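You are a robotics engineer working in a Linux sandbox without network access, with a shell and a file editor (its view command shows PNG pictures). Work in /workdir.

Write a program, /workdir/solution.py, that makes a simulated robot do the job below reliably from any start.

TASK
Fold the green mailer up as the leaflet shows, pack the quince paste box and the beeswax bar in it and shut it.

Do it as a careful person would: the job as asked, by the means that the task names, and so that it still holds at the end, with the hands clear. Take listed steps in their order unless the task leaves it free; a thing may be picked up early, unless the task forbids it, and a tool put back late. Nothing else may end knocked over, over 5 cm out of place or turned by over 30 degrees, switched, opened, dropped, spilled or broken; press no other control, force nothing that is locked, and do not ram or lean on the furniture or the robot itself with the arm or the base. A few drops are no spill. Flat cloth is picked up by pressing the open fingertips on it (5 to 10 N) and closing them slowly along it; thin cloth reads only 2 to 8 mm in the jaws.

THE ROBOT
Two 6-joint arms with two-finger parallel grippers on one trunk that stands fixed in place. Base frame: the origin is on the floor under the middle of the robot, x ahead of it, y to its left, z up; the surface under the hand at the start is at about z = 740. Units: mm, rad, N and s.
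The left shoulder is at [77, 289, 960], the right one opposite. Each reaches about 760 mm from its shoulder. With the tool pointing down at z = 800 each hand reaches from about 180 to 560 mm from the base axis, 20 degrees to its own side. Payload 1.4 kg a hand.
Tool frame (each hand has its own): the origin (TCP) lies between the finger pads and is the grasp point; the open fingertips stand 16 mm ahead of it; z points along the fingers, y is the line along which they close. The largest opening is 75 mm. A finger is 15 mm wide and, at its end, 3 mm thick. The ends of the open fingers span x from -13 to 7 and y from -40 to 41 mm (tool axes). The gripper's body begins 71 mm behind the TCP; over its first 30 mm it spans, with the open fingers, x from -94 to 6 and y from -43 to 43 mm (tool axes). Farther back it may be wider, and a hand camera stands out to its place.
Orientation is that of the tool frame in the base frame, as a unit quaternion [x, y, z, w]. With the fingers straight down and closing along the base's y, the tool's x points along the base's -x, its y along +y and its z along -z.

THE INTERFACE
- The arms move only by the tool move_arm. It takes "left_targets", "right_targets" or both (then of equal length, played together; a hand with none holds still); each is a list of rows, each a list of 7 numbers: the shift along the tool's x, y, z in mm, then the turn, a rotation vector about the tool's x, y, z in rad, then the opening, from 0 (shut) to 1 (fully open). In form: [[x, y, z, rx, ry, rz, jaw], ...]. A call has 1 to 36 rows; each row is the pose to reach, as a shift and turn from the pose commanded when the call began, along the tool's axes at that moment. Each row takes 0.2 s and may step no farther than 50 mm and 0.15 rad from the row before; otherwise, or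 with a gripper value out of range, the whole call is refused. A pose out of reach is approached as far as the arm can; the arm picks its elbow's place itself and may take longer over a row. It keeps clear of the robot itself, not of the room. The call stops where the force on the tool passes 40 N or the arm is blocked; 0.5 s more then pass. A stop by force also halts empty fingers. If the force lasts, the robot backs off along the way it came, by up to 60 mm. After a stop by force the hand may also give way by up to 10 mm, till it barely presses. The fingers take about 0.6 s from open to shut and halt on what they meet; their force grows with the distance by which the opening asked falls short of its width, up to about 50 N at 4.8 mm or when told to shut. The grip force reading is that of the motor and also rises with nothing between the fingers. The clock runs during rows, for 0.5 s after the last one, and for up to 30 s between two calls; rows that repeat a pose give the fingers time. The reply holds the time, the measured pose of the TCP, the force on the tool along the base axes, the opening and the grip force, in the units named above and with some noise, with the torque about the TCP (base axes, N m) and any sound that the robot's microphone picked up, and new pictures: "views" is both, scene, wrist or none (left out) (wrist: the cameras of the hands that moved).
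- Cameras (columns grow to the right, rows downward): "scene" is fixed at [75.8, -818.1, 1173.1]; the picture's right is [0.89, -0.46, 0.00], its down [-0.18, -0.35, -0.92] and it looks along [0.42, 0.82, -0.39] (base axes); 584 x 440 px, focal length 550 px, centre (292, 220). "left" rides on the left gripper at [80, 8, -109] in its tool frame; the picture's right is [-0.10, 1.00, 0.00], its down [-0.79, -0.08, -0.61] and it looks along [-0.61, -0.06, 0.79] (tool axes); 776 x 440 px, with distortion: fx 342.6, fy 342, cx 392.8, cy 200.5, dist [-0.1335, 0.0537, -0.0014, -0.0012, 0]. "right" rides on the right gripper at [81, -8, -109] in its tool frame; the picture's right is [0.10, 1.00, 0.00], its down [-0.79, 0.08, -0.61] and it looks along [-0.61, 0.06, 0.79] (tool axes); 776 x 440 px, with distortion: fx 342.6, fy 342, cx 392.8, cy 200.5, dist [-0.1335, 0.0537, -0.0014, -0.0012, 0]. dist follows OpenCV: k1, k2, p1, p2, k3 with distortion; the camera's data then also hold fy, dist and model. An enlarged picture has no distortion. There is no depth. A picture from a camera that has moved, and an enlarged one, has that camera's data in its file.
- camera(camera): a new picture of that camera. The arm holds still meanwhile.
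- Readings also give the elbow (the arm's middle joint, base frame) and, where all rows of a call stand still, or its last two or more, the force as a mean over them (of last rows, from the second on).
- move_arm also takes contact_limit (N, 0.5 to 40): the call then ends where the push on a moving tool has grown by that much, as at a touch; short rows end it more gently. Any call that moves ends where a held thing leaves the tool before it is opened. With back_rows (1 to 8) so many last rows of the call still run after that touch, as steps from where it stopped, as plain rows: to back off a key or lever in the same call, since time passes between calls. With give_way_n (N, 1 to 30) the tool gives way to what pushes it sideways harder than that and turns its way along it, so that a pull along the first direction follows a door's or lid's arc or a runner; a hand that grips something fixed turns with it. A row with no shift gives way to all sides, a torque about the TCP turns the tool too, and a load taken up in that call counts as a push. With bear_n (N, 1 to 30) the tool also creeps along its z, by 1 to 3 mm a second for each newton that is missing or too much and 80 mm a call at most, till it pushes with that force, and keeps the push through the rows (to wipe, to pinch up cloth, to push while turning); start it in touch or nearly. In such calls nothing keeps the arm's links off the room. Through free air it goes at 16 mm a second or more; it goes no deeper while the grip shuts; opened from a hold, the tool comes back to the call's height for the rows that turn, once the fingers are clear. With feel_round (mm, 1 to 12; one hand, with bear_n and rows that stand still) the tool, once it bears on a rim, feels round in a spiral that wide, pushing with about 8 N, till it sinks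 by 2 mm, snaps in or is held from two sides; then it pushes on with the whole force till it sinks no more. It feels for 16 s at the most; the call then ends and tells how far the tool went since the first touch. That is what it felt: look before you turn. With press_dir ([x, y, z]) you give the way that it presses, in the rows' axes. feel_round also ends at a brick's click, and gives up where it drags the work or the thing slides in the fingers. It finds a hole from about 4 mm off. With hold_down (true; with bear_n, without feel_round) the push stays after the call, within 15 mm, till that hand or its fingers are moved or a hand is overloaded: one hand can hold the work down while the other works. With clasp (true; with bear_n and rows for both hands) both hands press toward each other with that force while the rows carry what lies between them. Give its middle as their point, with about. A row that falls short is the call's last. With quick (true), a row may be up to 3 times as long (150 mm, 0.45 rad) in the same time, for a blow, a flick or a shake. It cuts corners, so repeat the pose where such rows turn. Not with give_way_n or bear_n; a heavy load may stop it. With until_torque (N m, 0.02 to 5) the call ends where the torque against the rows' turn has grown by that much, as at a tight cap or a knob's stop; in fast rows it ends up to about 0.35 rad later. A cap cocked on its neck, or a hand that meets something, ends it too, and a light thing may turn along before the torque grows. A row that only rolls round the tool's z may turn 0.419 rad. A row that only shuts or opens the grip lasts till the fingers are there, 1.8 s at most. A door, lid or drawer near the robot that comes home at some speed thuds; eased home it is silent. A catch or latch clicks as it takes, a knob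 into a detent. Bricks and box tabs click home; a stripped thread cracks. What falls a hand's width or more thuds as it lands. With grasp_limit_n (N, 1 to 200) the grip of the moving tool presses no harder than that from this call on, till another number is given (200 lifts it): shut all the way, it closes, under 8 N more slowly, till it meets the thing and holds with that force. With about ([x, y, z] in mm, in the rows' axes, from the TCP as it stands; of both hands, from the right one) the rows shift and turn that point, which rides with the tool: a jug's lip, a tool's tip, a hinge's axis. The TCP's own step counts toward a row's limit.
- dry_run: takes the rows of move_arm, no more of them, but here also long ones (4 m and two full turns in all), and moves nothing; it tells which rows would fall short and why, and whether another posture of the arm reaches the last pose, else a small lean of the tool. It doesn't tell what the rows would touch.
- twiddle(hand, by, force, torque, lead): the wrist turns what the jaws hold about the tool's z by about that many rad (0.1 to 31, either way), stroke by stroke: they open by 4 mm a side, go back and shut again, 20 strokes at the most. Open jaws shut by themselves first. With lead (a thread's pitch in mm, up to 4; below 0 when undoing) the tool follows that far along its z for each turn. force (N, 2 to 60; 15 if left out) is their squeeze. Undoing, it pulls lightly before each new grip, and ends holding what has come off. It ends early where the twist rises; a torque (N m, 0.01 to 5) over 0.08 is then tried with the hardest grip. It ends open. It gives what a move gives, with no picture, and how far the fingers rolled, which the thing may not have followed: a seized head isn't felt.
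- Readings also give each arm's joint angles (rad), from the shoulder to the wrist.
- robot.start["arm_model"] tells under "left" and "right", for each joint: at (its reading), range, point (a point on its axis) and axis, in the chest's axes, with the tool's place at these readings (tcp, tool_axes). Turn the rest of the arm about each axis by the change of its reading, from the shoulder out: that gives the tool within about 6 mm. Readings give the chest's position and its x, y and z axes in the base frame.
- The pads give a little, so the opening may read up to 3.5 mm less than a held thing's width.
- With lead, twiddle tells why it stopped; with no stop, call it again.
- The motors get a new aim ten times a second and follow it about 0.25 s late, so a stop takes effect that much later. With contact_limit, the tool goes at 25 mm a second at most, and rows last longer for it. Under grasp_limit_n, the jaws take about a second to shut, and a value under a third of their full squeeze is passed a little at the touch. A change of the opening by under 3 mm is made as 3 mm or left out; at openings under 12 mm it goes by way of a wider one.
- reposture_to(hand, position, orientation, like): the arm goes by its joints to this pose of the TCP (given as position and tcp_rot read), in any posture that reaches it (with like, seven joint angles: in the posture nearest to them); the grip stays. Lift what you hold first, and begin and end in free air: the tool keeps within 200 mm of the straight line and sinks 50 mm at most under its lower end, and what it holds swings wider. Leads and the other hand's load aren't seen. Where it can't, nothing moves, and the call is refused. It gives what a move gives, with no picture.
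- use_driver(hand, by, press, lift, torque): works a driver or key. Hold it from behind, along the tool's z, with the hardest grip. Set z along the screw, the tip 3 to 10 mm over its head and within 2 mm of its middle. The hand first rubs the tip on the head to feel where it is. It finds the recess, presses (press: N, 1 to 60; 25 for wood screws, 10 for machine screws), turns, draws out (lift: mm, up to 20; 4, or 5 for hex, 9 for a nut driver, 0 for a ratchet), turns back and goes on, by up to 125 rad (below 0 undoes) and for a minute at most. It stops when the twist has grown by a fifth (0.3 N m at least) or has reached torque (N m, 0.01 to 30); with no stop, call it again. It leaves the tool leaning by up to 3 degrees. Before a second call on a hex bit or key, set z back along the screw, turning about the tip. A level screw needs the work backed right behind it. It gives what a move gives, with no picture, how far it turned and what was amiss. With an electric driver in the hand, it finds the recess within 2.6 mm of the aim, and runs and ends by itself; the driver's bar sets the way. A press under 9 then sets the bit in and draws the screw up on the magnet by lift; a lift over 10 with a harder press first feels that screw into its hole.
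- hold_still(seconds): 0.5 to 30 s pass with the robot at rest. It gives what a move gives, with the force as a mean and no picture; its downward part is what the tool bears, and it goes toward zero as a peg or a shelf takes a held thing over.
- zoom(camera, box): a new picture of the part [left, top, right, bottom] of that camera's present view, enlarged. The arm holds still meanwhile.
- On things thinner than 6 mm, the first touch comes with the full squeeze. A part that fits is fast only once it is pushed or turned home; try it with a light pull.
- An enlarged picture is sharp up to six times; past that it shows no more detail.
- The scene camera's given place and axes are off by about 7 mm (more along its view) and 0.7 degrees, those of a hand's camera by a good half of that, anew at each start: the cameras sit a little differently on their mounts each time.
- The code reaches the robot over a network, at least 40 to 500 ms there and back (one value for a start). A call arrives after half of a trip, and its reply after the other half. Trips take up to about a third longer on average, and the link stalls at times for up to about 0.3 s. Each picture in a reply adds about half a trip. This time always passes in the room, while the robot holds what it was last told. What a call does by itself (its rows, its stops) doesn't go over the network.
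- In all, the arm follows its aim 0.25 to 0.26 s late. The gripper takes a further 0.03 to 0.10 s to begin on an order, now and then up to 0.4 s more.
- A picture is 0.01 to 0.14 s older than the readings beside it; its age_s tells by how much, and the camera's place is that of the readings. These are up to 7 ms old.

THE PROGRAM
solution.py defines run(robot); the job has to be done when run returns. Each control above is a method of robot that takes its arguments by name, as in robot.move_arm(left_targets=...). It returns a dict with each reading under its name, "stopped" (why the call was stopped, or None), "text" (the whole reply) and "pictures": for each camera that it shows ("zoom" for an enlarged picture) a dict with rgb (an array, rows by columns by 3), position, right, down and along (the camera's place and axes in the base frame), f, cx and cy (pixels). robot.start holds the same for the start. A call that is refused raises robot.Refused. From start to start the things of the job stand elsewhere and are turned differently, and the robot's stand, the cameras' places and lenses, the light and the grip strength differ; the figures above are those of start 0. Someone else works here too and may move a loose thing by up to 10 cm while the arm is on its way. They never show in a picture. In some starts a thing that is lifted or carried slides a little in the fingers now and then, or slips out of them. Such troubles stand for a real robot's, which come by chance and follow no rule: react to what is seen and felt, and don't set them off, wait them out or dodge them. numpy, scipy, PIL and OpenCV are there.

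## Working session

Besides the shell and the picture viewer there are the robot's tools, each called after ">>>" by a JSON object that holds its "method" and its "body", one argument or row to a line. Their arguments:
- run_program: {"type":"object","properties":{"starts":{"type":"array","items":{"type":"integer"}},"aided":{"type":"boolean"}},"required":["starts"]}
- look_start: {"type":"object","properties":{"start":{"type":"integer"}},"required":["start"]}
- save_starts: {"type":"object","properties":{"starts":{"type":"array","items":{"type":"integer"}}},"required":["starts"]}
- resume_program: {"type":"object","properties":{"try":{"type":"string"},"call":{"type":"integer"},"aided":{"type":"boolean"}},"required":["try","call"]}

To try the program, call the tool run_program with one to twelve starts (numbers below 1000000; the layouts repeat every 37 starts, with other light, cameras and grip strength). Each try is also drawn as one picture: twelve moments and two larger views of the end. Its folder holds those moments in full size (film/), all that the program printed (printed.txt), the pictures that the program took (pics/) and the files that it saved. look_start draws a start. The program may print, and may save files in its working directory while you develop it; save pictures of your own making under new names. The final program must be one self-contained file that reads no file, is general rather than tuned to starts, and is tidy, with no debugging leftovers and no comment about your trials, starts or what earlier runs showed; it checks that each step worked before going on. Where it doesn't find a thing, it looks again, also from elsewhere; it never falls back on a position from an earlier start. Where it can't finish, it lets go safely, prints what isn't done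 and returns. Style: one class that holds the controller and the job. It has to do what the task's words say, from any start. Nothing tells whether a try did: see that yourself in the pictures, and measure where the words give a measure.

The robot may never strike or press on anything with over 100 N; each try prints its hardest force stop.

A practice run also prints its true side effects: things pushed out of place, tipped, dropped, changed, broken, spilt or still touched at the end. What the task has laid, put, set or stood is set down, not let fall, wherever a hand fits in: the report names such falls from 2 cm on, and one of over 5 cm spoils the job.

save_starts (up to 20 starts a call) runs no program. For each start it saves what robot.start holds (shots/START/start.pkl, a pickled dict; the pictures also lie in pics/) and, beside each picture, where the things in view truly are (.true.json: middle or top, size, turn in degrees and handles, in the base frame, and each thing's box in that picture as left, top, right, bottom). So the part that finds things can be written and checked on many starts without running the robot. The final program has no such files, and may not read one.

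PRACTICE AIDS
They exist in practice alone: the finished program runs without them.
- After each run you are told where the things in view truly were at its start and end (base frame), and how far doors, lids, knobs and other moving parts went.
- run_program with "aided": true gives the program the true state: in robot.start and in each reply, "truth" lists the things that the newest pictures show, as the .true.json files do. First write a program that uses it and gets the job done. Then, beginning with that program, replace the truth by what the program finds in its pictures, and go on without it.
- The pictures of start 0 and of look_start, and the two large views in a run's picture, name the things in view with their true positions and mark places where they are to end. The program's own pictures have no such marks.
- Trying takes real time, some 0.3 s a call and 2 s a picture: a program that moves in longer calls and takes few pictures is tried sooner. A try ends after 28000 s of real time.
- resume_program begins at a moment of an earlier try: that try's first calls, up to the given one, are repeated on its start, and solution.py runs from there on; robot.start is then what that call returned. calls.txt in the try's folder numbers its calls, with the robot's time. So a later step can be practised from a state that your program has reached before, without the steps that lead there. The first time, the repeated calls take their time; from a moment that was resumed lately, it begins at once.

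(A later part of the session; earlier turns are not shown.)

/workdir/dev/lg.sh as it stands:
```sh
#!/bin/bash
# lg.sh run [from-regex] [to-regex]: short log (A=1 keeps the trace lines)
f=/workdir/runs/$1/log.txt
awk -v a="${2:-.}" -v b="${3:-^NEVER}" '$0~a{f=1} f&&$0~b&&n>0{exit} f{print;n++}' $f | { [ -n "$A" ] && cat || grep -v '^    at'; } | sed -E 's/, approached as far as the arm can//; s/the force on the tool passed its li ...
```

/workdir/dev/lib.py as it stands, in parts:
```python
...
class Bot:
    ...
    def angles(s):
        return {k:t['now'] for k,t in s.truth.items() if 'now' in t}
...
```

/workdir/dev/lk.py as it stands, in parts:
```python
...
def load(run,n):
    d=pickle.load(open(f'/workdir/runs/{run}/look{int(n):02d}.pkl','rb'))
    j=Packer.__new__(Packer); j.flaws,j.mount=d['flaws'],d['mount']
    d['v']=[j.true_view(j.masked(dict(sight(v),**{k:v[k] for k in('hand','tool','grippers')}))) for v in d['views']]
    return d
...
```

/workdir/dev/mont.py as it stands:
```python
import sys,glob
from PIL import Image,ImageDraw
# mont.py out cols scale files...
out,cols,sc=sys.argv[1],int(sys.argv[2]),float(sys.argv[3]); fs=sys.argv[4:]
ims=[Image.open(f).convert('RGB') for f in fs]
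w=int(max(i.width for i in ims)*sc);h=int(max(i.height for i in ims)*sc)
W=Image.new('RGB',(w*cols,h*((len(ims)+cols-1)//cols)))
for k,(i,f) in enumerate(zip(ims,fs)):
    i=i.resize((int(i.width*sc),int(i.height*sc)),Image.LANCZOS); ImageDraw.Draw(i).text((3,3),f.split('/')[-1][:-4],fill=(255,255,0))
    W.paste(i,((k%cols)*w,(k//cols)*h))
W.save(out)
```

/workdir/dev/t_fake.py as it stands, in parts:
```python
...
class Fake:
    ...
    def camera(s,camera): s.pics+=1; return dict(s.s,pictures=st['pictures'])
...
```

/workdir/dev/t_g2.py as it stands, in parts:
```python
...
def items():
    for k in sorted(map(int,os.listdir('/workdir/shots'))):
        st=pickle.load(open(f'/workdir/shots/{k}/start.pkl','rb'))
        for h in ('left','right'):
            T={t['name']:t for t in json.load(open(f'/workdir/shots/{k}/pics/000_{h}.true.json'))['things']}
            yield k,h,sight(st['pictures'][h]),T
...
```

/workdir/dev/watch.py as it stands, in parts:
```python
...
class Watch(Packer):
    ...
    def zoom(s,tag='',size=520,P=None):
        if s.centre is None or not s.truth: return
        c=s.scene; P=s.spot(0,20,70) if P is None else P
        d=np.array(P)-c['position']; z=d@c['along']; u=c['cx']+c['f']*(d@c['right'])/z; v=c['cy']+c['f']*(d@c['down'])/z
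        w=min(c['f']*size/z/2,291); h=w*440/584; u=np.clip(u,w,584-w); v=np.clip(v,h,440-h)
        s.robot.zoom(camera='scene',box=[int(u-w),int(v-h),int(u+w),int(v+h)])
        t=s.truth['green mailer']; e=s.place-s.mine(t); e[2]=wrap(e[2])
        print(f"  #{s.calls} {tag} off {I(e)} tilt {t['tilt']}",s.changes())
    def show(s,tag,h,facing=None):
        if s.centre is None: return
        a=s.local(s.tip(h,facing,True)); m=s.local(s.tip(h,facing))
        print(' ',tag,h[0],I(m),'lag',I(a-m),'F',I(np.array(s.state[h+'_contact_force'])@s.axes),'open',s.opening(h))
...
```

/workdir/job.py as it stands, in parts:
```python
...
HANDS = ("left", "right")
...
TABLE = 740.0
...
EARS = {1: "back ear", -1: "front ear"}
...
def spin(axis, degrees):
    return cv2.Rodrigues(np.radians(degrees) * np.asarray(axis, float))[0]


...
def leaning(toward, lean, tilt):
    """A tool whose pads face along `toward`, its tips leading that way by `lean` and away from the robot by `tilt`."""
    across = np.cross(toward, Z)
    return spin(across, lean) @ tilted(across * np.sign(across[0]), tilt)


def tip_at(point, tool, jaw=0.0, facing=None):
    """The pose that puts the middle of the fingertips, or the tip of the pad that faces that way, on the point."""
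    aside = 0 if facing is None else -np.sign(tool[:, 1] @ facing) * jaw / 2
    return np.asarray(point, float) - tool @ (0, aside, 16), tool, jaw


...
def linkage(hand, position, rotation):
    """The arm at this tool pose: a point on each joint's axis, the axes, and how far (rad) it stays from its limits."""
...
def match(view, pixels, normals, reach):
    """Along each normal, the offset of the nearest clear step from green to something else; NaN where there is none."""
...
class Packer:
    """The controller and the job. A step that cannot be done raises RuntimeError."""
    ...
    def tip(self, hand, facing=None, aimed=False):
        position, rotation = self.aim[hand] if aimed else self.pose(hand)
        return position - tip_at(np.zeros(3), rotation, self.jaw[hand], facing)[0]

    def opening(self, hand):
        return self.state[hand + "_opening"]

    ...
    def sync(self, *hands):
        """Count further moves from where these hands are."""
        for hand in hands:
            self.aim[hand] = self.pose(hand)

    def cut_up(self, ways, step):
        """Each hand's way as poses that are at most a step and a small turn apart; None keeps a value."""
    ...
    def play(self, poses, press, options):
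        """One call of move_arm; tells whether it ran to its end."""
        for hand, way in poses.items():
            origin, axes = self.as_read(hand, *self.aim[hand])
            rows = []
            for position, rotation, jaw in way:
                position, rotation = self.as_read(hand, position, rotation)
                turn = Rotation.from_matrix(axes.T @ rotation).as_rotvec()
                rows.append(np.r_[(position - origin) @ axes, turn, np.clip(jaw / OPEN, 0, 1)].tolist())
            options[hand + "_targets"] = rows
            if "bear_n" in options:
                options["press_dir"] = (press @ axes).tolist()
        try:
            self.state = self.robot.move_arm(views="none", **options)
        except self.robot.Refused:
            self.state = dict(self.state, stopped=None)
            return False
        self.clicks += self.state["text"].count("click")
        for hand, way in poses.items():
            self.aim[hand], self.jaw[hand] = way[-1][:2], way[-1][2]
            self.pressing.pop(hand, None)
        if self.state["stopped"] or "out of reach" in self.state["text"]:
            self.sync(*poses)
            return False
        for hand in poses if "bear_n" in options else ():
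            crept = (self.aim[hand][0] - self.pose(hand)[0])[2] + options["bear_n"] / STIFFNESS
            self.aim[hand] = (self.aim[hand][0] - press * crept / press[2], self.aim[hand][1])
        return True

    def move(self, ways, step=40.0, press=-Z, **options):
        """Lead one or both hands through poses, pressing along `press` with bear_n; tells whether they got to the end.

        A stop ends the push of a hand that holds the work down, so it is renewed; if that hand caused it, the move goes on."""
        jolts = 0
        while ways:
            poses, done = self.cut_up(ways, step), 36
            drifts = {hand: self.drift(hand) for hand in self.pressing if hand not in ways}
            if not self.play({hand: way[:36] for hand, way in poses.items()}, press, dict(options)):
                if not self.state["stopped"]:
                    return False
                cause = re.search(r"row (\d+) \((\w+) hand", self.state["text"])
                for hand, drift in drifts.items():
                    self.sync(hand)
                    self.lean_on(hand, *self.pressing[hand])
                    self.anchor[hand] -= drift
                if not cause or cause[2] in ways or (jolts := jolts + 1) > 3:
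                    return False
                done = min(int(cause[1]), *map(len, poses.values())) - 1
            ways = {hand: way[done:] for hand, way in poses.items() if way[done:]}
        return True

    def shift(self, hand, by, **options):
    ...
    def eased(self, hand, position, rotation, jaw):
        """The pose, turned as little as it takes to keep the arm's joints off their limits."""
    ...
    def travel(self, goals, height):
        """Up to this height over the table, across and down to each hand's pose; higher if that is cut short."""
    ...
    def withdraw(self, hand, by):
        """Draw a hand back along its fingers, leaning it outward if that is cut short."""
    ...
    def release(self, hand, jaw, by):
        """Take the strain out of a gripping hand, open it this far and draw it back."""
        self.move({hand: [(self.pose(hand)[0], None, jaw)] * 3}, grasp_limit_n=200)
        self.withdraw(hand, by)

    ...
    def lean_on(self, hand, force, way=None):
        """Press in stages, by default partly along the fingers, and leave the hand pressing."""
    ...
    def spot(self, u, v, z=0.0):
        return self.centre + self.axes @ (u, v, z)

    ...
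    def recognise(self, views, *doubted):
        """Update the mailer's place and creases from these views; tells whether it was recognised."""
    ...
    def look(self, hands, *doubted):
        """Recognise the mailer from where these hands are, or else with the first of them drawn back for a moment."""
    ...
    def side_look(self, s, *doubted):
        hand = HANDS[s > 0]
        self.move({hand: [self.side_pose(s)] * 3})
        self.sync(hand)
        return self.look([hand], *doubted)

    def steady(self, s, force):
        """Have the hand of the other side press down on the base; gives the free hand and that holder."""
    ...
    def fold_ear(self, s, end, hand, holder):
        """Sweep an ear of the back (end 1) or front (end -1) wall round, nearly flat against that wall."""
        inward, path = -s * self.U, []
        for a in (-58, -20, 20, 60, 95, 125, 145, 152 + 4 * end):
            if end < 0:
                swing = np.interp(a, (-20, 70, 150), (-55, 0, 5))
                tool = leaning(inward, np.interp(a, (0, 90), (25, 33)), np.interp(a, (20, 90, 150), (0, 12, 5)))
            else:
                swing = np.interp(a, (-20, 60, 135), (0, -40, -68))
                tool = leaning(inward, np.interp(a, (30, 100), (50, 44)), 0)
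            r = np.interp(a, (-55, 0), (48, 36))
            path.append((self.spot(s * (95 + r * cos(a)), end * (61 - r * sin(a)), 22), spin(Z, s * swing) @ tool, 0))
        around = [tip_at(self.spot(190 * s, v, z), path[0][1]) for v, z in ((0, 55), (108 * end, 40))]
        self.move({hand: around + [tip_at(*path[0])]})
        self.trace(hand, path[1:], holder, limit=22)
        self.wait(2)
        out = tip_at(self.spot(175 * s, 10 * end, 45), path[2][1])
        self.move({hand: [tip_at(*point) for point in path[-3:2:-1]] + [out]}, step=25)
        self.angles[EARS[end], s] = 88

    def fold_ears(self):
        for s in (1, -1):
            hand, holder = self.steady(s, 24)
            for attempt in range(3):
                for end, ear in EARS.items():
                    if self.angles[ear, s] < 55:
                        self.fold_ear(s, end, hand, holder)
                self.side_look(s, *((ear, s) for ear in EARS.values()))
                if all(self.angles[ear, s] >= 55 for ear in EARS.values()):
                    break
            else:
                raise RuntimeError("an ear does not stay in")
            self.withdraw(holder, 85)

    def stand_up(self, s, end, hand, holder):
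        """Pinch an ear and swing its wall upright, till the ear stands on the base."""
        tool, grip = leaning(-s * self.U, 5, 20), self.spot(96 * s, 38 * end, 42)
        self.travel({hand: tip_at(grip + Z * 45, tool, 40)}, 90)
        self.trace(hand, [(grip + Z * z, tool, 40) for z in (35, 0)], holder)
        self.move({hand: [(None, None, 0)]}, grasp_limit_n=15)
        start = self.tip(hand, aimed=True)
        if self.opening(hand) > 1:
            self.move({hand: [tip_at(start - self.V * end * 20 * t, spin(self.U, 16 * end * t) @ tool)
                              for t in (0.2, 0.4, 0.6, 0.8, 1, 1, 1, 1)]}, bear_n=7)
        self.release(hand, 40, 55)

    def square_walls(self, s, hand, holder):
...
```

```bash
cd /workdir; cut -c1-220 runs/079_start30/log.txt | tail -n +2; ls runs/079_start30/pics | grep png | tail -14; python3 dev/mont.py pics/m.png 4 0.55 $(ls runs/079_start30/pics/*.png | tail -12)
```

```text
[-199, -31, 79] 0.699
[-194, -16, 67] 0.691
[-190, 0, 55] 0.661
[-190, 36, 50] 0.557
[-190, 72, 45] 0.412
[-190, 108, 40] -0.223
[-155, 105, 31] 0.158
[-120, 102, 22] 0.306
  p l [-190, 35, 49] lag [0, 1, 1] F [1, -5, 2] open 0.0
[-0.052, 1.012, 0.0, 1.307, 0.972, 0.702, -0.07]
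  #204 x off [1, 0, 0] tilt 0 Rfe=88 Rbe=89 front=79 back=77 Lfe=-16 lid=-2 Lbe=-20
  p l [-191, 73, 46] lag [1, -1, -1] F [0, -2, 2] open 0.0
[-0.047, 1.185, 0.0, 0.967, 1.129, 0.702, -0.066]
  #207 x off [1, 0, 0] tilt 0 
  !! 208 298.3 ["left hand out of reach, approached as far as the arm can: row 1 (row 1: the arm can't take that pose from this posture; short by 4.0 mm and 0.0 rad)"]
  p l [-188, 99, 33] lag [0, 0, 0] F [0, 1, -2] open 0.0
[-0.04, 1.534, 0.0, 0.314, 1.457, 0.702, -0.052]
  #210 x off [1, 0, 0] tilt 0 
  p l [-155, 112, 39] lag [0, -7, -8] F [0, -5, 2] open 0.0
[0.023, 1.372, 0.0, 0.611, 1.175, 0.688, 0.04]
  #213 x off [1, 0, 0] tilt 0 
  p l [-120, 107, 29] lag [-1, -6, -7] F [-1, 0, 0] open 0.0
[0.087, 1.337, 0.0, 0.731, 1.023, 0.686, 0.143]
  #216 x off [1, 0, 0] tilt 0 
    at [-134, 72, 18] err [0, -3, -4] lag [-1, -4, -3] F [0, 1, -3] holder [53, -17, 2] [5, -5, 24]
  #219 x off [1, 0, 0] tilt 0 back=83 Lbe=0
238_left.png
239_zoom.png
241_left.png
242_zoom.png
244_left.png
245_zoom.png
247_left.png
248_zoom.png
250_left.png
251_zoom.png
253_left.png
254_zoom.png
```

View /workdir/pics/m.png

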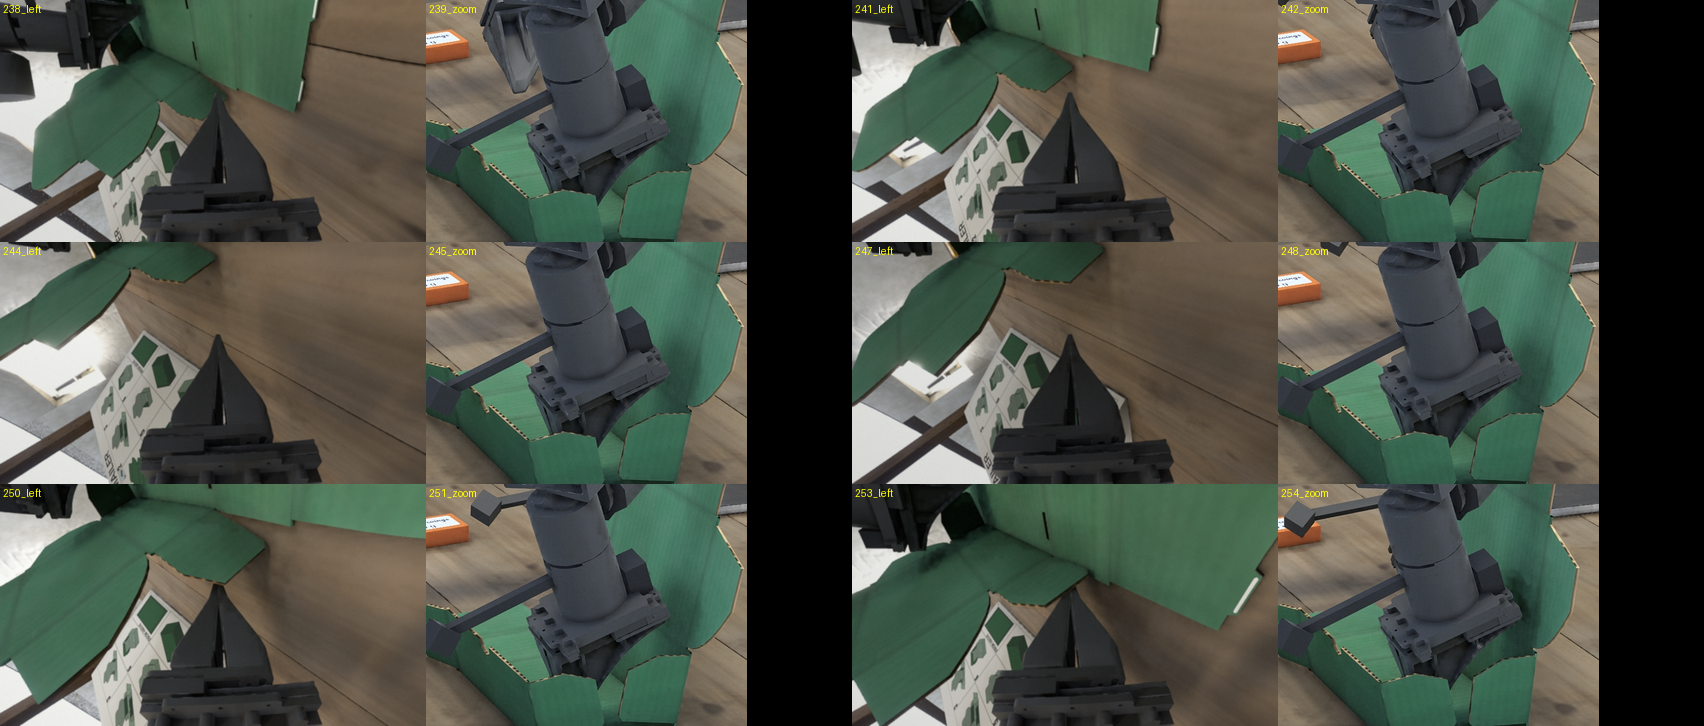

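```bash
cd /workdir; cat > solution.py <<'EOF'
import sys
sys.path.insert(0,'/workdir/dev')
from watch import *
class W(Watch):
    def trace(s,hand,path,*a,**k):
        s.show('p',hand); s.robot.camera(camera=hand); s.zoom('x')
        for p in path:
            super().trace(hand,[p],*a,**k); s.robot.camera(camera=hand); s.zoom('x')
def run(robot):
    j=W(robot,('078_start30',200)); j.fold_ear(-1,1,'left','right')
EOF
```

```text
(no output)
```

>>> {"method": "resume_program", "body": {
  "try": "078_start30",
  "call": 200,
  "aided": true
}}

```text
start 30: the program ran to its end; ended at 312 s after 27 calls; force stops 0; side effects: farm box is still touched; picture: runs/080_start30/film.png
truly, at the start (base frame, mm): green mailer middle [435.0, -60.0, 741.0], turned 150.0 degrees; quince paste box middle [500.0, 375.0, 749.0], turned 54.0 degrees; green mailer inside top [433.0, -63.0, 743.0], turned 150.0 degrees; beeswax bar middle [447.0, -418.0, 749.0], turned -154.0 degrees; green mailer tuck flap middle [303.0, -292.0, 741.0], turned to -0.0 degrees (shut 90.0, open 0.0); green mailer lid middle [345.0, -217.0, 741.0], turned to -0.0 degrees (shut 90.0, open 0.0); green mailer left lid wing middle [442.0, -273.0, 741.0], turned to 0.0 degrees (shut 90.0, open 0.0); green mailer right lid wing middle [249.0, -163.0, 741.0], turned to 0.0 degrees (shut 90.0, open 0.0)
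truly, at the end (base frame, mm): green mailer middle [420.0, -5.0, 741.0], turned -91.0 degrees; quince paste box middle [460.0, 462.0, 749.0], turned 2.0 degrees; green mailer inside top [424.0, -5.0, 743.0], turned -91.0 degrees; beeswax bar middle [483.0, -452.0, 749.0], turned -179.0 degrees; green mailer right front ear middle [379.0, -99.0, 777.0], turned to 87.9 degrees (shut 90.0, open 0.0); green mailer left wall top middle [424.0, 162.0, 742.0], turned to -0.0 degrees (shut 90.0, open 0.0); green mailer left inner wall middle [425.0, 197.0, 742.0], turned to -0.0 degrees (shut 90.0, open 0.0); green mailer right back ear middle [456.0, -101.0, 777.0], turned to 88.7 degrees (shut 90.0, open 0.0); green mailer front wall middle [355.0, -3.0, 773.0], turned to 79.2 degrees (shut 90.0, open 0.0); green mailer left outer wall middle [423.0, 126.0, 742.0], turned to 0.2 degrees (shut 90.0, open 0.0); green mailer right outer wall middle [417.0, -136.0, 742.0], turned to 0.1 degrees (shut 90.0, open 0.0); green mailer left back ear middle [497.0, 113.0, 771.0], turned to -20.9 degrees (shut 90.0, open 0.0); green mailer back wall middle [485.0, -6.0, 774.0], turned to 79.9 degrees (shut 90.0, open 0.0); green mailer left front ear middle [351.0, 117.0, 771.0], turned to -15.5 degrees (shut 90.0, open 0.0); green mailer right wall top middle [416.0, -171.0, 742.0], turned to -0.1 degrees (shut 90.0, open 0.0); green mailer left lid wing middle [505.0, 104.0, 862.0], turned to 0.1 degrees (shut 90.0, open 0.0)
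truly, parts that move: green mailer tuck flap turns from 90 (shut) to 0 (open) degrees: -0 at the start, -0 to -0 on the way, -0 at the end; green mailer lid turns from 90 (shut) to 0 (open) degrees: -0 at the start, -1.7 to -0 on the way, -1.7 at the end; green mailer left lid wing turns from 90 (shut) to 0 (open) degrees: 0 at the start, 0 to 0.1 on the way, 0.1 at the end; green mailer right lid wing turns from 90 (shut) to 0 (open) degrees: 0 at the start, 0 to 0.3 on the way, 0.3 at the end; green mailer right front ear turns from 90 (shut) to 0 (open) degrees: 88 at the start, 87.9 to 88 on the way, 87.9 at the end; green mailer right back ear turns from 90 (shut) to 0 (open) degrees: 88.7 at the start, 88.7 to 88.7 on the way, 88.7 at the end; green mailer front wall turns from 90 (shut) to 0 (open) degrees: 79.1 at the start, 79.1 to 79.2 on the way, 79.2 at the end; green mailer right outer wall turns from 90 (shut) to 0 (open) degrees: 0.1 at the start, 0.1 to 0.1 on the way, 0.1 at the end
```

```bash
cd /workdir; r=$(ls -d runs/*_start30 | tail -1); cut -c1-180 $r/log.txt; python3 dev/mont.py pics/m.png 3 0.7 $(ls $r/pics/*left.png | tail -8 | head -6)
```

```text
==== fold_ear -1 1 left right call 201 t 294.3 04:39:03
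  !! 202 296.1 ["left hand out of reach, approached as far as the arm can: row 6 (row 6: the arm can't take that pose from this posture; short by 5.0 mm and 0.0 rad)"]
  p l [-190, 102, 39] lag [0, 0, 0] F [0, -2, 2] open 0.0
  #204 x off [1, 0, 0] tilt 0 Rfe=88 Rbe=89 front=79 back=77 Lfe=-16 lid=-2 Lbe=-20
    at [-142, 92, 33] err [-9, 17, 11] lag [9, -17, -11] F [-13, 0, 15] holder [54, -16, 2] [4, -5, 23]
  #207 x off [0, 1, 0] tilt 0 back=80 Lbe=-30
    at [-118, 33, 11] err [11, -15, -11] lag [-2, -1, 0] F [0, 3, -1] holder [54, -16, 2] [5, -6, 25]
  #210 x off [0, 1, 0] tilt 0 Lbe=-21
    at [-113, 29, 21] err [0, -1, -1] lag [-2, -1, 0] F [0, 3, -2] holder [54, -16, 2] [5, -5, 24]
  #213 x off [0, 1, 0] tilt 0 
    at [-93, 26, 22] err [-1, 1, 0] lag [-1, -2, 1] F [0, 2, -1] holder [54, -16, 2] [4, -5, 24]
  #216 x off [0, 1, 0] tilt 0 
    at [-74, 31, 23] err [0, -1, 1] lag [-2, -1, 0] F [0, 1, -2] holder [54, -16, 2] [4, -5, 23]
  #219 x off [0, 1, 0] tilt 0 
    at [-66, 41, 25] err [0, 1, 3] lag [-2, -2, -3] F [-2, -3, 3] holder [54, -16, 2] [4, -5, 25]
  #222 x off [0, 1, 0] tilt 0 
    at [-63, 46, 21] err [0, 0, -1] lag [-2, -2, -2] F [-2, -1, 2] holder [53, -16, 2] [3, -4, 24]
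  #225 x off [0, 1, 0] tilt 0 
```

View /workdir/pics/m.png

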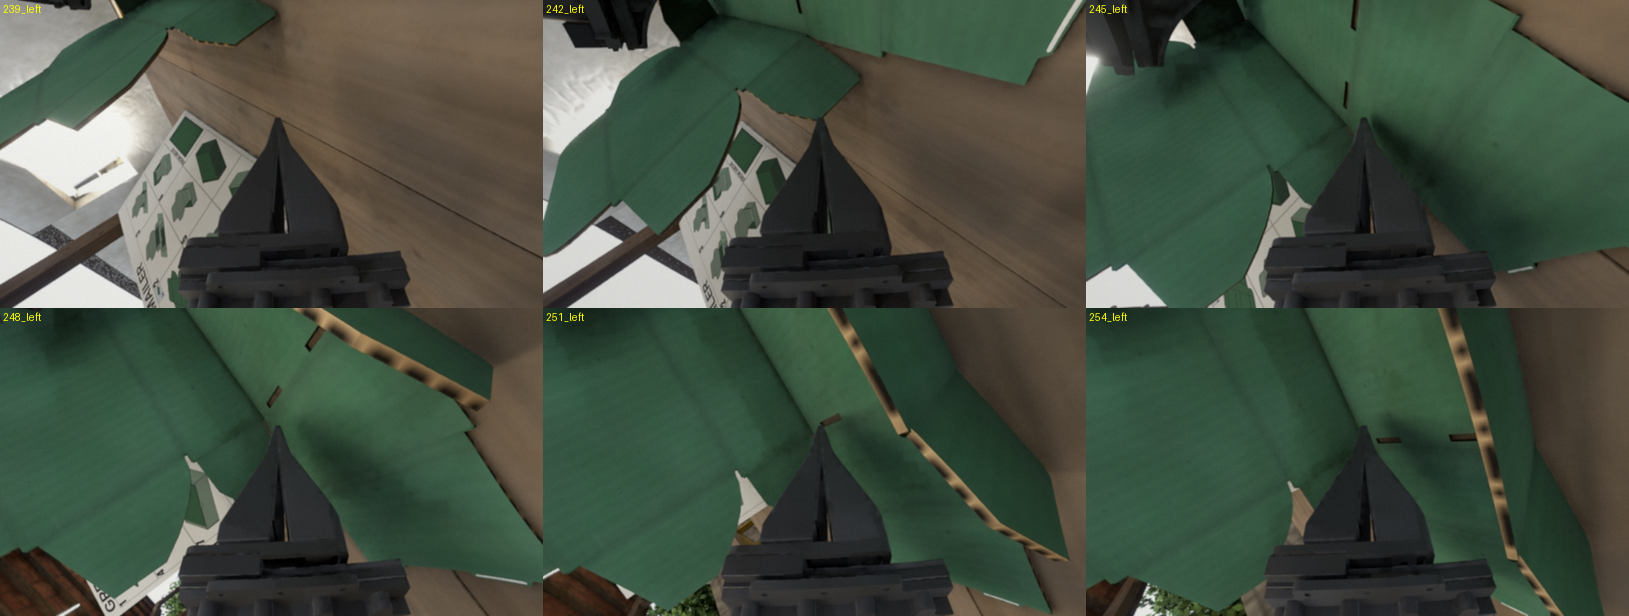

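```bash
cd /workdir; for r in runs/07[2345]_*; do [ -f $r/log.txt ] && awk -v r=$(basename $r) '/^====/{step=$2" "$3} /out of reach/{print r, step, $0}' $r/log.txt; done | sed -e 's/hand out of reach\(, approached as far as the arm can\)\?//' -e "s/the arm can't take that pose from this posture/posture/" | cut -c1-190 | sort -k2,3 | head -70
```

```text
073_start5 bend_tuck call   !! 514 796.6 ['right : row 7 (row 7: joint 4 at its end (1 is at the shoulder); short by 8.0 mm and 0.0 rad)']
073_start5 bend_tuck call   !! 542 840.1 ['right : row 6 (row 6: joint 4 at its end (1 is at the shoulder); short by 18.0 mm and 0.0 rad)']
073_start5 bend_tuck call   !! 617 953.4 ['right : row 7 (row 7: joint 4 at its end (1 is at the shoulder); short by 18.0 mm and 0.0 rad)']
073_start5 bend_tuck call   !! 621 958.9 ['right : row 1 (row 1: joint 4 at its end (1 is at the shoulder); short by 11.0 mm and 0.017 rad)']
073_start8 bend_tuck call   !! 485 684.0 ['right : row 7 (row 7: joint 4 at its end (1 is at the shoulder); short by 6.0 mm and 0.0 rad)']
074_start16 drag call   !! 100 149.0 ["left : row 1 (row 1: posture; short by 5.0 mm and 0.105 rad)"]
074_start16 drag call   !! 101 150.0 ["left : row 2 (row 2: posture; short by 18.0 mm and 0.0 rad)"]
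074_start16 drag call   !! 107 159.8 ["left : row 1 (row 1: posture; short by 4.0 mm and 0.035 rad)"]
074_start16 drag call   !! 109 162.4 ["left : row 1 (row 1: posture; short by 5.0 mm and 0.105 rad)"]
074_start16 drag call   !! 110 163.4 ["left : row 2 (row 2: posture; short by 17.0 mm and 0.0 rad)"]
074_start16 drag call   !! 44 67.2 ["left : row 1 (row 1: posture; short by 5.0 mm and 0.052 rad)"]
074_start16 drag call   !! 46 70.0 ["left : row 1 (row 1: posture; short by 7.0 mm and 0.105 rad)"]
074_start16 drag call   !! 47 71.1 ["left : row 2 (row 2: posture; short by 18.0 mm and 0.0 rad)"]
074_start16 drag call   !! 53 80.6 ["left : row 1 (row 1: posture; short by 5.0 mm and 0.052 rad)"]
074_start16 drag call   !! 55 83.0 ["left : row 1 (row 1: posture; short by 5.0 mm and 0.105 rad)"]
074_start16 drag call   !! 56 84.0 ["left : row 2 (row 2: posture; short by 9.0 mm and 0.0 rad)"]
074_start16 drag call   !! 62 93.5 ["left : row 1 (row 1: posture; short by 5.0 mm and 0.052 rad)"]
074_start16 drag call   !! 64 96.0 ["left : row 1 (row 1: posture; short by 5.0 mm and 0.105 rad)"]
074_start16 drag call   !! 65 97.0 ["left : row 2 (row 2: posture; short by 23.0 mm and 0.0 rad)"]
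074_start16 drag call   !! 71 106.6 ["left : row 1 (row 1: posture; short by 6.0 mm and 0.052 rad)"]
074_start16 drag call   !! 73 109.0 ["left : row 1 (row 1: posture; short by 7.0 mm and 0.105 rad)"]
074_start16 drag call   !! 74 110.1 ["left : row 2 (row 2: posture; short by 17.0 mm and 0.0 rad)"]
074_start16 drag call   !! 80 119.8 ["left : row 1 (row 1: posture; short by 6.0 mm and 0.052 rad)"]
074_start16 drag call   !! 82 122.3 ["left : row 1 (row 1: posture; short by 5.0 mm and 0.105 rad)"]
074_start16 drag call   !! 83 123.3 ["left : row 2 (row 2: posture; short by 17.0 mm and 0.0 rad)"]
074_start16 drag call   !! 89 133.1 ["left : row 1 (row 1: posture; short by 4.0 mm and 0.035 rad)"]
074_start16 drag call   !! 91 135.7 ["left : row 1 (row 1: posture; short by 4.0 mm and 0.087 rad)"]
074_start16 drag call   !! 92 136.8 ["left : row 2 (row 2: posture; short by 17.0 mm and 0.0 rad)"]
074_start16 drag call   !! 98 146.3 ["left : row 1 (row 1: posture; short by 5.0 mm and 0.052 rad)"]
075_start16 fold_ear -1   !! 191 281.9 ["left : row 6 (row 6: posture; short by 5.0 mm and 0.0 rad)"]
074_start17 roll_side 1   !! 384 562.2 ['right : row 1 (row 1: the arm would meet the other arm; short by 15.0 mm and 0.0 rad)']
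074_start7 roll_side 1   !! 402 609.8 ['right : row 2 (row 2: the arm would meet the other arm; short by 4.0 mm and 0.122 rad)']
074_start7 roll_side 1   !! 404 611.4 ['right : row 1 (row 1: the arm would meet the other arm; short by 2.0 mm and 0.105 rad)']
074_start7 roll_side 1   !! 406 615.3 ['right : row 3 (row 3: the arm would meet the other arm; short by 5.0 mm and 0.0 rad)']
074_start7 roll_side 1   !! 428 647.8 ['right : row 2 (row 2: the arm would meet the other arm; short by 4.0 mm and 0.105 rad)']
074_start7 roll_side 1   !! 430 649.4 ['right : row 1 (row 1: the arm would meet the other arm; short by 2.0 mm and 0.087 rad)']
074_start7 roll_side 1   !! 432 653.3 ['right : row 2 (row 2: the arm would meet the other arm; short by 3.0 mm and 0.0 rad)']
074_start7 roll_side 1   !! 454 685.4 ['right : row 2 (row 2: the arm would meet the other arm; short by 4.0 mm and 0.105 rad)']
074_start7 roll_side 1   !! 456 686.9 ['right : row 1 (row 1: the arm would meet the other arm; short by 3.0 mm and 0.087 rad)']
074_start7 roll_side 1   !! 458 691.0 ['right : row 3 (row 3: the arm would meet the other arm; short by 4.0 mm and 0.0 rad)']
074_start7 roll_side 1   !! 480 723.3 ['right : row 2 (row 2: the arm would meet the other arm; short by 3.0 mm and 0.087 rad)']
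074_start7 roll_side 1   !! 482 724.9 ['right : row 1 (row 1: the arm would meet the other arm; short by 2.0 mm and 0.087 rad)']
074_start7 roll_side 1   !! 484 728.8 ['right : row 2 (row 2: the arm would meet the other arm; short by 3.0 mm and 0.0 rad)']
075_start17 roll_side 1   !! 372 540.0 ['right : row 3 (row 3: the arm would meet the other arm; short by 6.0 mm and 0.0 rad)']
075_start17 roll_side 1   !! 373 541.8 ['right : row 1 (row 1: the arm would meet the other arm; short by 8.0 mm and 0.052 rad)']
```

```bash
cd /workdir; cat > dev/t_ear.py <<'EOF'
"""can the two-camera look of steady() / a survey tell folded from unfolded ears, starting from 'folded'?"""
import sys,glob,re,os,time
sys.path.insert(0,'/workdir/dev')
from lk import *
from collections import defaultdict
res=defaultdict(list)
for run in sorted(glob.glob('/workdir/runs/'+sys.argv[1])):
    run=os.path.basename(run); step=None; seen=set()
    for l in open(f'/workdir/runs/{run}/log.txt'):
        if l.startswith('===='):
            w=l.split()
            if w[1] in('face_robot','fold_ears','fold_sides','pack_goods'): step=w[1]
            if w[1]=='steady': s=int(w[2])
        m=re.match(r'  look(\d+) (\S+\+\S+) \[([^\]]*)\]',l)
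        if not m or step not in('face_robot','fold_ears','fold_sides'): continue
        d=load(run,m[1])
        if d['tag'] not in('steady','face_robot'): continue
        for s_ in ([s] if d['tag']=='steady' else [1,-1]):
            if d['angles'].get(('outer',s_),0)>5 or (step,s_) in seen: continue
            seen.add((step,s_))
            ears=[(e,s_) for e in EARS.values()]
            j=Packer.__new__(Packer); j.place=d['after'][0]; j.angles={**d['after'][1],**dict.fromkeys(ears,88)}; j.loose=('front','back','lid')
            j.put=lambda p: setattr(j,'place',p)
            ok=j.recognise(d['v'],*ears)
            res[step,s_].append(('' if ok else '!')+'/'.join(f'{j.angles[e]:.0f}' for e in ears))
for k,v in res.items(): print(k,' '.join(v))
EOF
(timeout 570 python3 dev/t_ear.py '075_*' > /tmp/a.txt &  timeout 570 python3 dev/t_ear.py '074_*' > /tmp/b.txt; wait); cat /tmp/a.txt /tmp/b.txt
```

```text
('fold_ears', 1) -13/88 -14/88 -19/88 -16/88 -11/88 -20/-25 -13/-27 -21/-24 -27/88 -19/88 -15/88 -27/-22
('fold_ears', -1) 92/-31 -14/-13 -18/-16 -18/88 95/-21 -21/-23 -15/-26 -21/-17 -27/88 -20/88 -14/88 -28/-19
('fold_sides', -1) 84/80 89/89 84/84 88/86 86/86 89/86 90/83 89/86 88/86 89/87 87/88 90/82
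('fold_sides', 1) 90/89 85/92 90/87 85/93 87/90 87/91 87/93 90/89 86/92 89/93 89/86 89/89
('fold_ears', 1) -15/88 -23/88 -13/88 -15/88 -16/-15 -21/88 -27/88 -25/88 -19/88 -14/-10 -15/88
('fold_ears', -1) -16/-17 -23/88 -12/-19 96/-13 96/88 -20/-32 -27/-17 -25/88 -21/88 -14/-11 -17/88
('fold_sides', 1) 84/92 89/90 89/87 83/98 92/87 88/87 91/87 88/86 89/91 88/91 87/88
```

```bash
cd /workdir; for r in runs/07[2345]_*; do [ -f $r/log.txt ] && awk -v r=$(basename $r) '/^====/{if(on) printf "%s ", (o==""?"NONE":o); on=($2=="stand_up"); o=""} on&&/^  stand_up/&&o==""{o=$NF} END{print "| " r}' $r/log.txt; done | paste -sd' ' | fold -w 200; A=1 W=170 dev/lg.sh 075_start16 '==== fold_sides' '==== raise_side' | cut -c1-170
```

```text
4.0 3.8 | 073_start0 3.7 3.1 | 073_start1 3.5 2.9 | 073_start10 3.7 2.5 | 073_start11 3.5 4.2 | 073_start13 3.6 2.6 | 073_start5 3.4 3.4 | 073_start6 3.2 3.2 | 073_start8 3.3 4.1 | 074_start12 3.6 4.4
 | 074_start14 3.5 3.2 | 074_start15 | 074_start16 3.7 4.4 | 074_start17 3.9 3.5 | 074_start18 4.0 3.5 | 074_start19 3.9 3.2 | 074_start2 3.9 3.0 | 074_start3 3.5 4.5 | 074_start42 3.6 2.9 | 074_start
7 3.7 3.3 | 074_start9 3.8 3.4 | 075_start16 3.7 4.4 | 075_start17 3.5 3.3 | 075_start37 3.6 3.4 | 075_start38 3.5 4.1 | 075_start41 3.6 4.2 | 075_start43 3.6 3.9 | 075_start45 3.7 4.4 | 075_start47 3
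.6 3.4 | 075_start48 3.8 3.2 | 075_start50 3.6 4.4 | 075_start53 3.4 3.4 | 075_start7
==== fold_sides  call 213 t312
==== fold_side -1 call 213 t312
==== steady -1 26 call 213 t312
  look16 l+r [0.41,0.41] [429,0,-92] err [4,7,-1] front=81(82) back=77(76) lid=-4(-2) |   ** BAD
  look17 l+r [0.47,0.47] [429,0,-92] err [4,7,-1] front=81(82) back=77(76) lid=-4(-2) |   ** BAD
  look18 l+r [0.8] [428,-1,-92] err [3,6,-1] front=80(82) back=76(76) lid=-2(-2) | 
  look19 l+r [0.52,0.52] [427,-5,-92] err [2,1,-1] front=78(82) back=79(76) lid=-7(-2) | 
  lean r [52,-15,1] lag [-1,2,-6] F [5,-7,25] open 0.0
==== stand_up -1 -1 left right call 232 t335
    at [-96,-38,79] err [0,0,2] lag [0,0,-2] F [0,1,2] holder [52,-15,1] [5,-6,25]
    at [-95,-39,42] err [1,-1,0] lag [-1,1,-3] F [0,0,3] holder [52,-15,1] [5,-6,26]
  stand_up l [-94,-37,42] lag [-2,-1,-2] F [4,0,2] open 3.8
  stand_up l [-96,-31,34] lag [-1,13,-2] F [0,-5,10] open 3.7
==== stand_up -1 1 left right call 239 t348
    at [-97,39,79] err [0,1,2] lag [0,-1,-2] F [0,-2,1] holder [51,-14,1] [5,-5,25]
    at [-98,39,42] err [-1,1,0] lag [1,-2,-2] F [1,1,1] holder [51,-14,1] [6,-5,26]
  stand_up l [-99,38,41] lag [2,-1,-1] F [1,-2,1] open 3.4
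  stand_up l [-97,27,33] lag [0,-10,-2] F [0,-3,9] open 3.8
  look20 l [0.66,0.66] [429,1,-91] err [2,5,0] front=91(92) back=88(87) lid=-3(-3) | back=87 Lw=-2 front=92 Lfe=88
```

```bash
cd /workdir; p=runs/076_start30/pics; python3 dev/mont.py pics/m.png 3 0.7 $p/339_left.png $p/369_left.png $p/396_left.png $p/428_left.png $p/433_left.png $p/437_right.png $p/477_left.png $p/504_left.png $p/549_left.png; grep -v -E "move_arm$|camera$|hold_still$" runs/076_start30/calls.txt | head
```

```text
(no output)
```

View /workdir/pics/m.png

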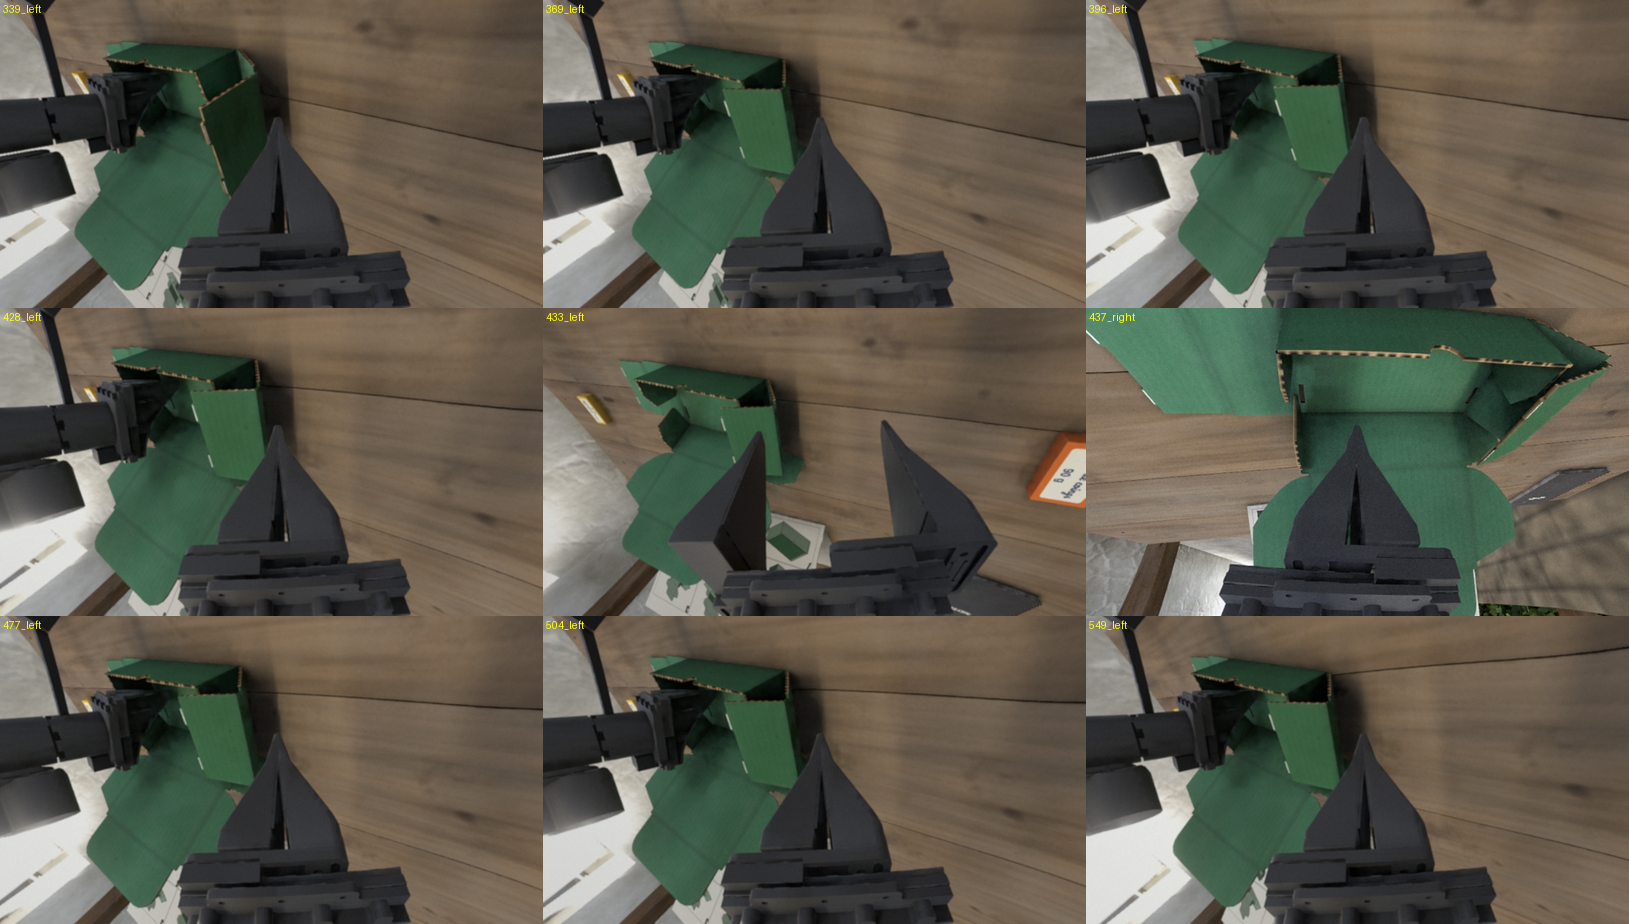

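```bash
cd /workdir; python3 - <<'EOF'
s=open('job.py').read()
def rep(old,new):
    global s
    assert s.count(old)==1,(s.count(old),old)
    s=s.replace(old,new)
rep('''            self.state = dict(self.state, stopped=None)
''','''            self.state = dict(self.state, stopped=None, text="")
''')
rep('''    def move(self, ways, step=40.0, press=-Z, **options):
        """Lead one or both hands through poses, pressing along `press` with bear_n; tells whether they got to the end.

        A stop ends the push of a hand that holds the work down, so it is renewed; if that hand caused it, the move goes on."""
        jolts = 0
        while ways:
            poses, done = self.cut_up(ways, step), 36
            drifts = {hand: self.drift(hand) for hand in self.pressing if hand not in ways}
            if not self.play({hand: way[:36] for hand, way in poses.items()}, press, dict(options)):
                if not self.state["stopped"]:
                    return False
                cause = re.search(r"row (\\d+) \\((\\w+) hand", self.state["text"])
                for hand, drift in drifts.items():
                    self.sync(hand)
                    self.lean_on(hand, *self.pressing[hand])
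                    self.anchor[hand] -= drift
                if not cause or cause[2] in ways or (jolts := jolts + 1) > 3:
                    return False
                done = min(int(cause[1]), *map(len, poses.values())) - 1
            ways = {hand: way[done:] for hand, way in poses.items() if way[done:]}
        return True
''','''    def recover(self, poses, drifts):
        """After a call that ended early: how many of its rows are done with, or None if the move has to end.

        A row that is barely out of reach is passed. A stop ends the push of a hand that holds the work down, so that
        push is renewed; if that hand caused the stop, the move goes on."""
        if not self.state["stopped"]:
            short = re.search(r"row (\\d+): .*short by ([\\d.]+) mm", self.state["text"])
            return int(short[1]) if short and float(short[2]) < 12 else None
        cause = re.search(r"row (\\d+) \\((\\w+) hand", self.state["text"])
        for hand, drift in drifts.items():
            self.sync(hand)
            self.lean_on(hand, *self.pressing[hand])
            self.anchor[hand] -= drift
        return min(int(cause[1]), *map(len, poses.values())) - 1 if cause and cause[2] not in poses else None

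    def move(self, ways, step=40.0, press=-Z, **options):
        """Lead one or both hands through poses, pressing along `press` with bear_n; tells whether they got to the end."""
        hitches = 0
        while ways:
            poses, done = self.cut_up(ways, step), 36
            drifts = {hand: self.drift(hand) for hand in self.pressing if hand not in ways}
            if not self.play({hand: way[:36] for hand, way in poses.items()}, press, dict(options)):
                done, hitches = self.recover(poses, drifts), hitches + 1
                if done is None or hitches > 3:
                    return False
            ways = {hand: way[done:] for hand, way in poses.items() if way[done:]}
        return True
''')
rep('''        around = [tip_at(self.spot(190 * s, v, z), path[0][1]) for v, z in ((0, 55), (108 * end, 40))]
        self.move({hand: around + [tip_at(*path[0])]})
''','''        around = [(self.spot(u * s, v * end, z), path[0][1]) for u, v, z in ((190, 0, 55), (185, 80, 45), (165, 108, 38))]
        self.move({hand: [self.eased(hand, *tip_at(*point)) for point in around + path[:1]]})
''')
rep('''    def fold_ears(self):
        for s in (1, -1):
            hand, holder = self.steady(s, 24)
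            for attempt in range(3):
                for end, ear in EARS.items():
                    if self.angles[ear, s] < 55:
                        self.fold_ear(s, end, hand, holder)
                self.side_look(s, *((ear, s) for ear in EARS.values()))
                if all(self.angles[ear, s] >= 55 for ear in EARS.values()):
                    break
            else:
                raise RuntimeError("an ear does not stay in")
            self.withdraw(holder, 85)

    def stand_up(self, s, end, hand, holder):
        """Pinch an ear and swing its wall upright, till the ear stands on the base."""
        tool, grip = leaning(-s * self.U, 5, 20), self.spot(96 * s, 38 * end, 42)
        self.travel({hand: tip_at(grip + Z * 45, tool, 40)}, 90)
        self.trace(hand, [(grip + Z * z, tool, 40) for z in (35, 0)], holder)
        self.move({hand: [(None, None, 0)]}, grasp_limit_n=15)
        start = self.tip(hand, aimed=True)
        if self.opening(hand) > 1:
            self.move({hand: [tip_at(start - self.V * end * 20 * t, spin(self.U, 16 * end * t) @ tool)
                              for t in (0.2, 0.4, 0.6, 0.8, 1, 1, 1, 1)]}, bear_n=7)
        self.release(hand, 40, 55)
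''','''    def pinch_ear(self, s, end, hand, holder):
        """Shut the fingers where a folded ear stands; tells whether it is between them."""
        tool, grip = leaning(-s * self.U, 5, 20), self.spot(96 * s, 38 * end, 42)
        self.travel({hand: tip_at(grip + Z * 45, tool, 40)}, 90)
        self.trace(hand, [(grip + Z * z, tool, 40) for z in (35, 0)], holder)
        self.move({hand: [(None, None, 0)]}, grasp_limit_n=15)
        return self.opening(hand) > 1

    def fold_ears(self):
        for s in (1, -1):
            ends = list(EARS)
            for attempt in range(4):
                hand, holder = self.steady(s, 24)
                for end in ends:
                    self.fold_ear(s, end, hand, holder)
                self.side_look(s)
                for end in ends:
                    self.angles[EARS[end], s] = 88 if self.pinch_ear(s, end, hand, holder) else -20
                    self.release(hand, 40, 55)
                self.withdraw(holder, 85)
                ends = [end for end in ends if self.angles[EARS[end], s] < 0]
                if not ends:
                    break
            else:
                raise RuntimeError("an ear does not stay in")

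    def stand_up(self, s, end, hand, holder):
        """Swing a wall upright by its ear, till the ear stands on the base."""
        if self.pinch_ear(s, end, hand, holder):
            start, tool = self.tip(hand, aimed=True), self.aim[hand][1]
            self.move({hand: [tip_at(start - self.V * end * 20 * t, spin(self.U, 16 * end * t) @ tool)
                              for t in (0.2, 0.4, 0.6, 0.8, 1, 1, 1, 1)]}, bear_n=7)
        self.release(hand, 40, 55)
''')
open('job.py','w').write(s)
EOF
cat > /tmp/m.py <<'EOF'
import sys; sys.path.insert(0,'/workdir')
from job import *
for x in (410,425,440,457):
  for yaw in (-100,-90,-80):
    c=np.array([x,0,TABLE]); A=spin(Z,yaw); out=[]
    for s in (1,-1):
      h=HANDS[s>0]; tool=leaning(-s*A[:,0],50,0)
      out.append([round(linkage(h,*tip_at(c+A@(u*s,v,z),tool)[:2])[2],2) for u,v,z in ((185,80,45),(165,108,38),(120,102,22),(133,75,22))])
    print(x,yaw,np.array(out).tolist())
EOF
python3 /tmp/m.py
```

```text
410 -100 [[0.67, 0.67, 0.69, 0.69], [-0.26, -0.42, -0.29, 0.24]]
410 -90 [[0.59, 0.52, 0.65, 0.67], [0.59, 0.52, 0.65, 0.67]]
410 -80 [[-0.26, -0.42, -0.29, 0.24], [0.67, 0.67, 0.69, 0.69]]
425 -100 [[0.67, 0.67, 0.69, 0.69], [-0.38, -0.55, -0.41, -0.22]]
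425 -90 [[0.53, 0.34, 0.49, 0.67], [0.53, 0.34, 0.49, 0.67]]
425 -80 [[-0.38, -0.55, -0.41, -0.22], [0.67, 0.67, 0.69, 0.69]]
440 -100 [[0.67, 0.67, 0.69, 0.69], [-0.5, -0.68, -0.53, -0.34]]
440 -90 [[0.45, 0.03, 0.29, 0.61], [0.45, 0.03, 0.29, 0.61]]
440 -80 [[-0.5, -0.68, -0.53, -0.34], [0.67, 0.67, 0.69, 0.69]]
457 -100 [[0.67, 0.67, 0.69, 0.69], [-0.64, -0.83, -0.68, -0.48]]
457 -90 [[0.2, -0.31, -0.21, 0.42], [0.2, -0.31, -0.21, 0.42]]
457 -80 [[-0.64, -0.83, -0.68, -0.48], [0.67, 0.67, 0.69, 0.69]]
```

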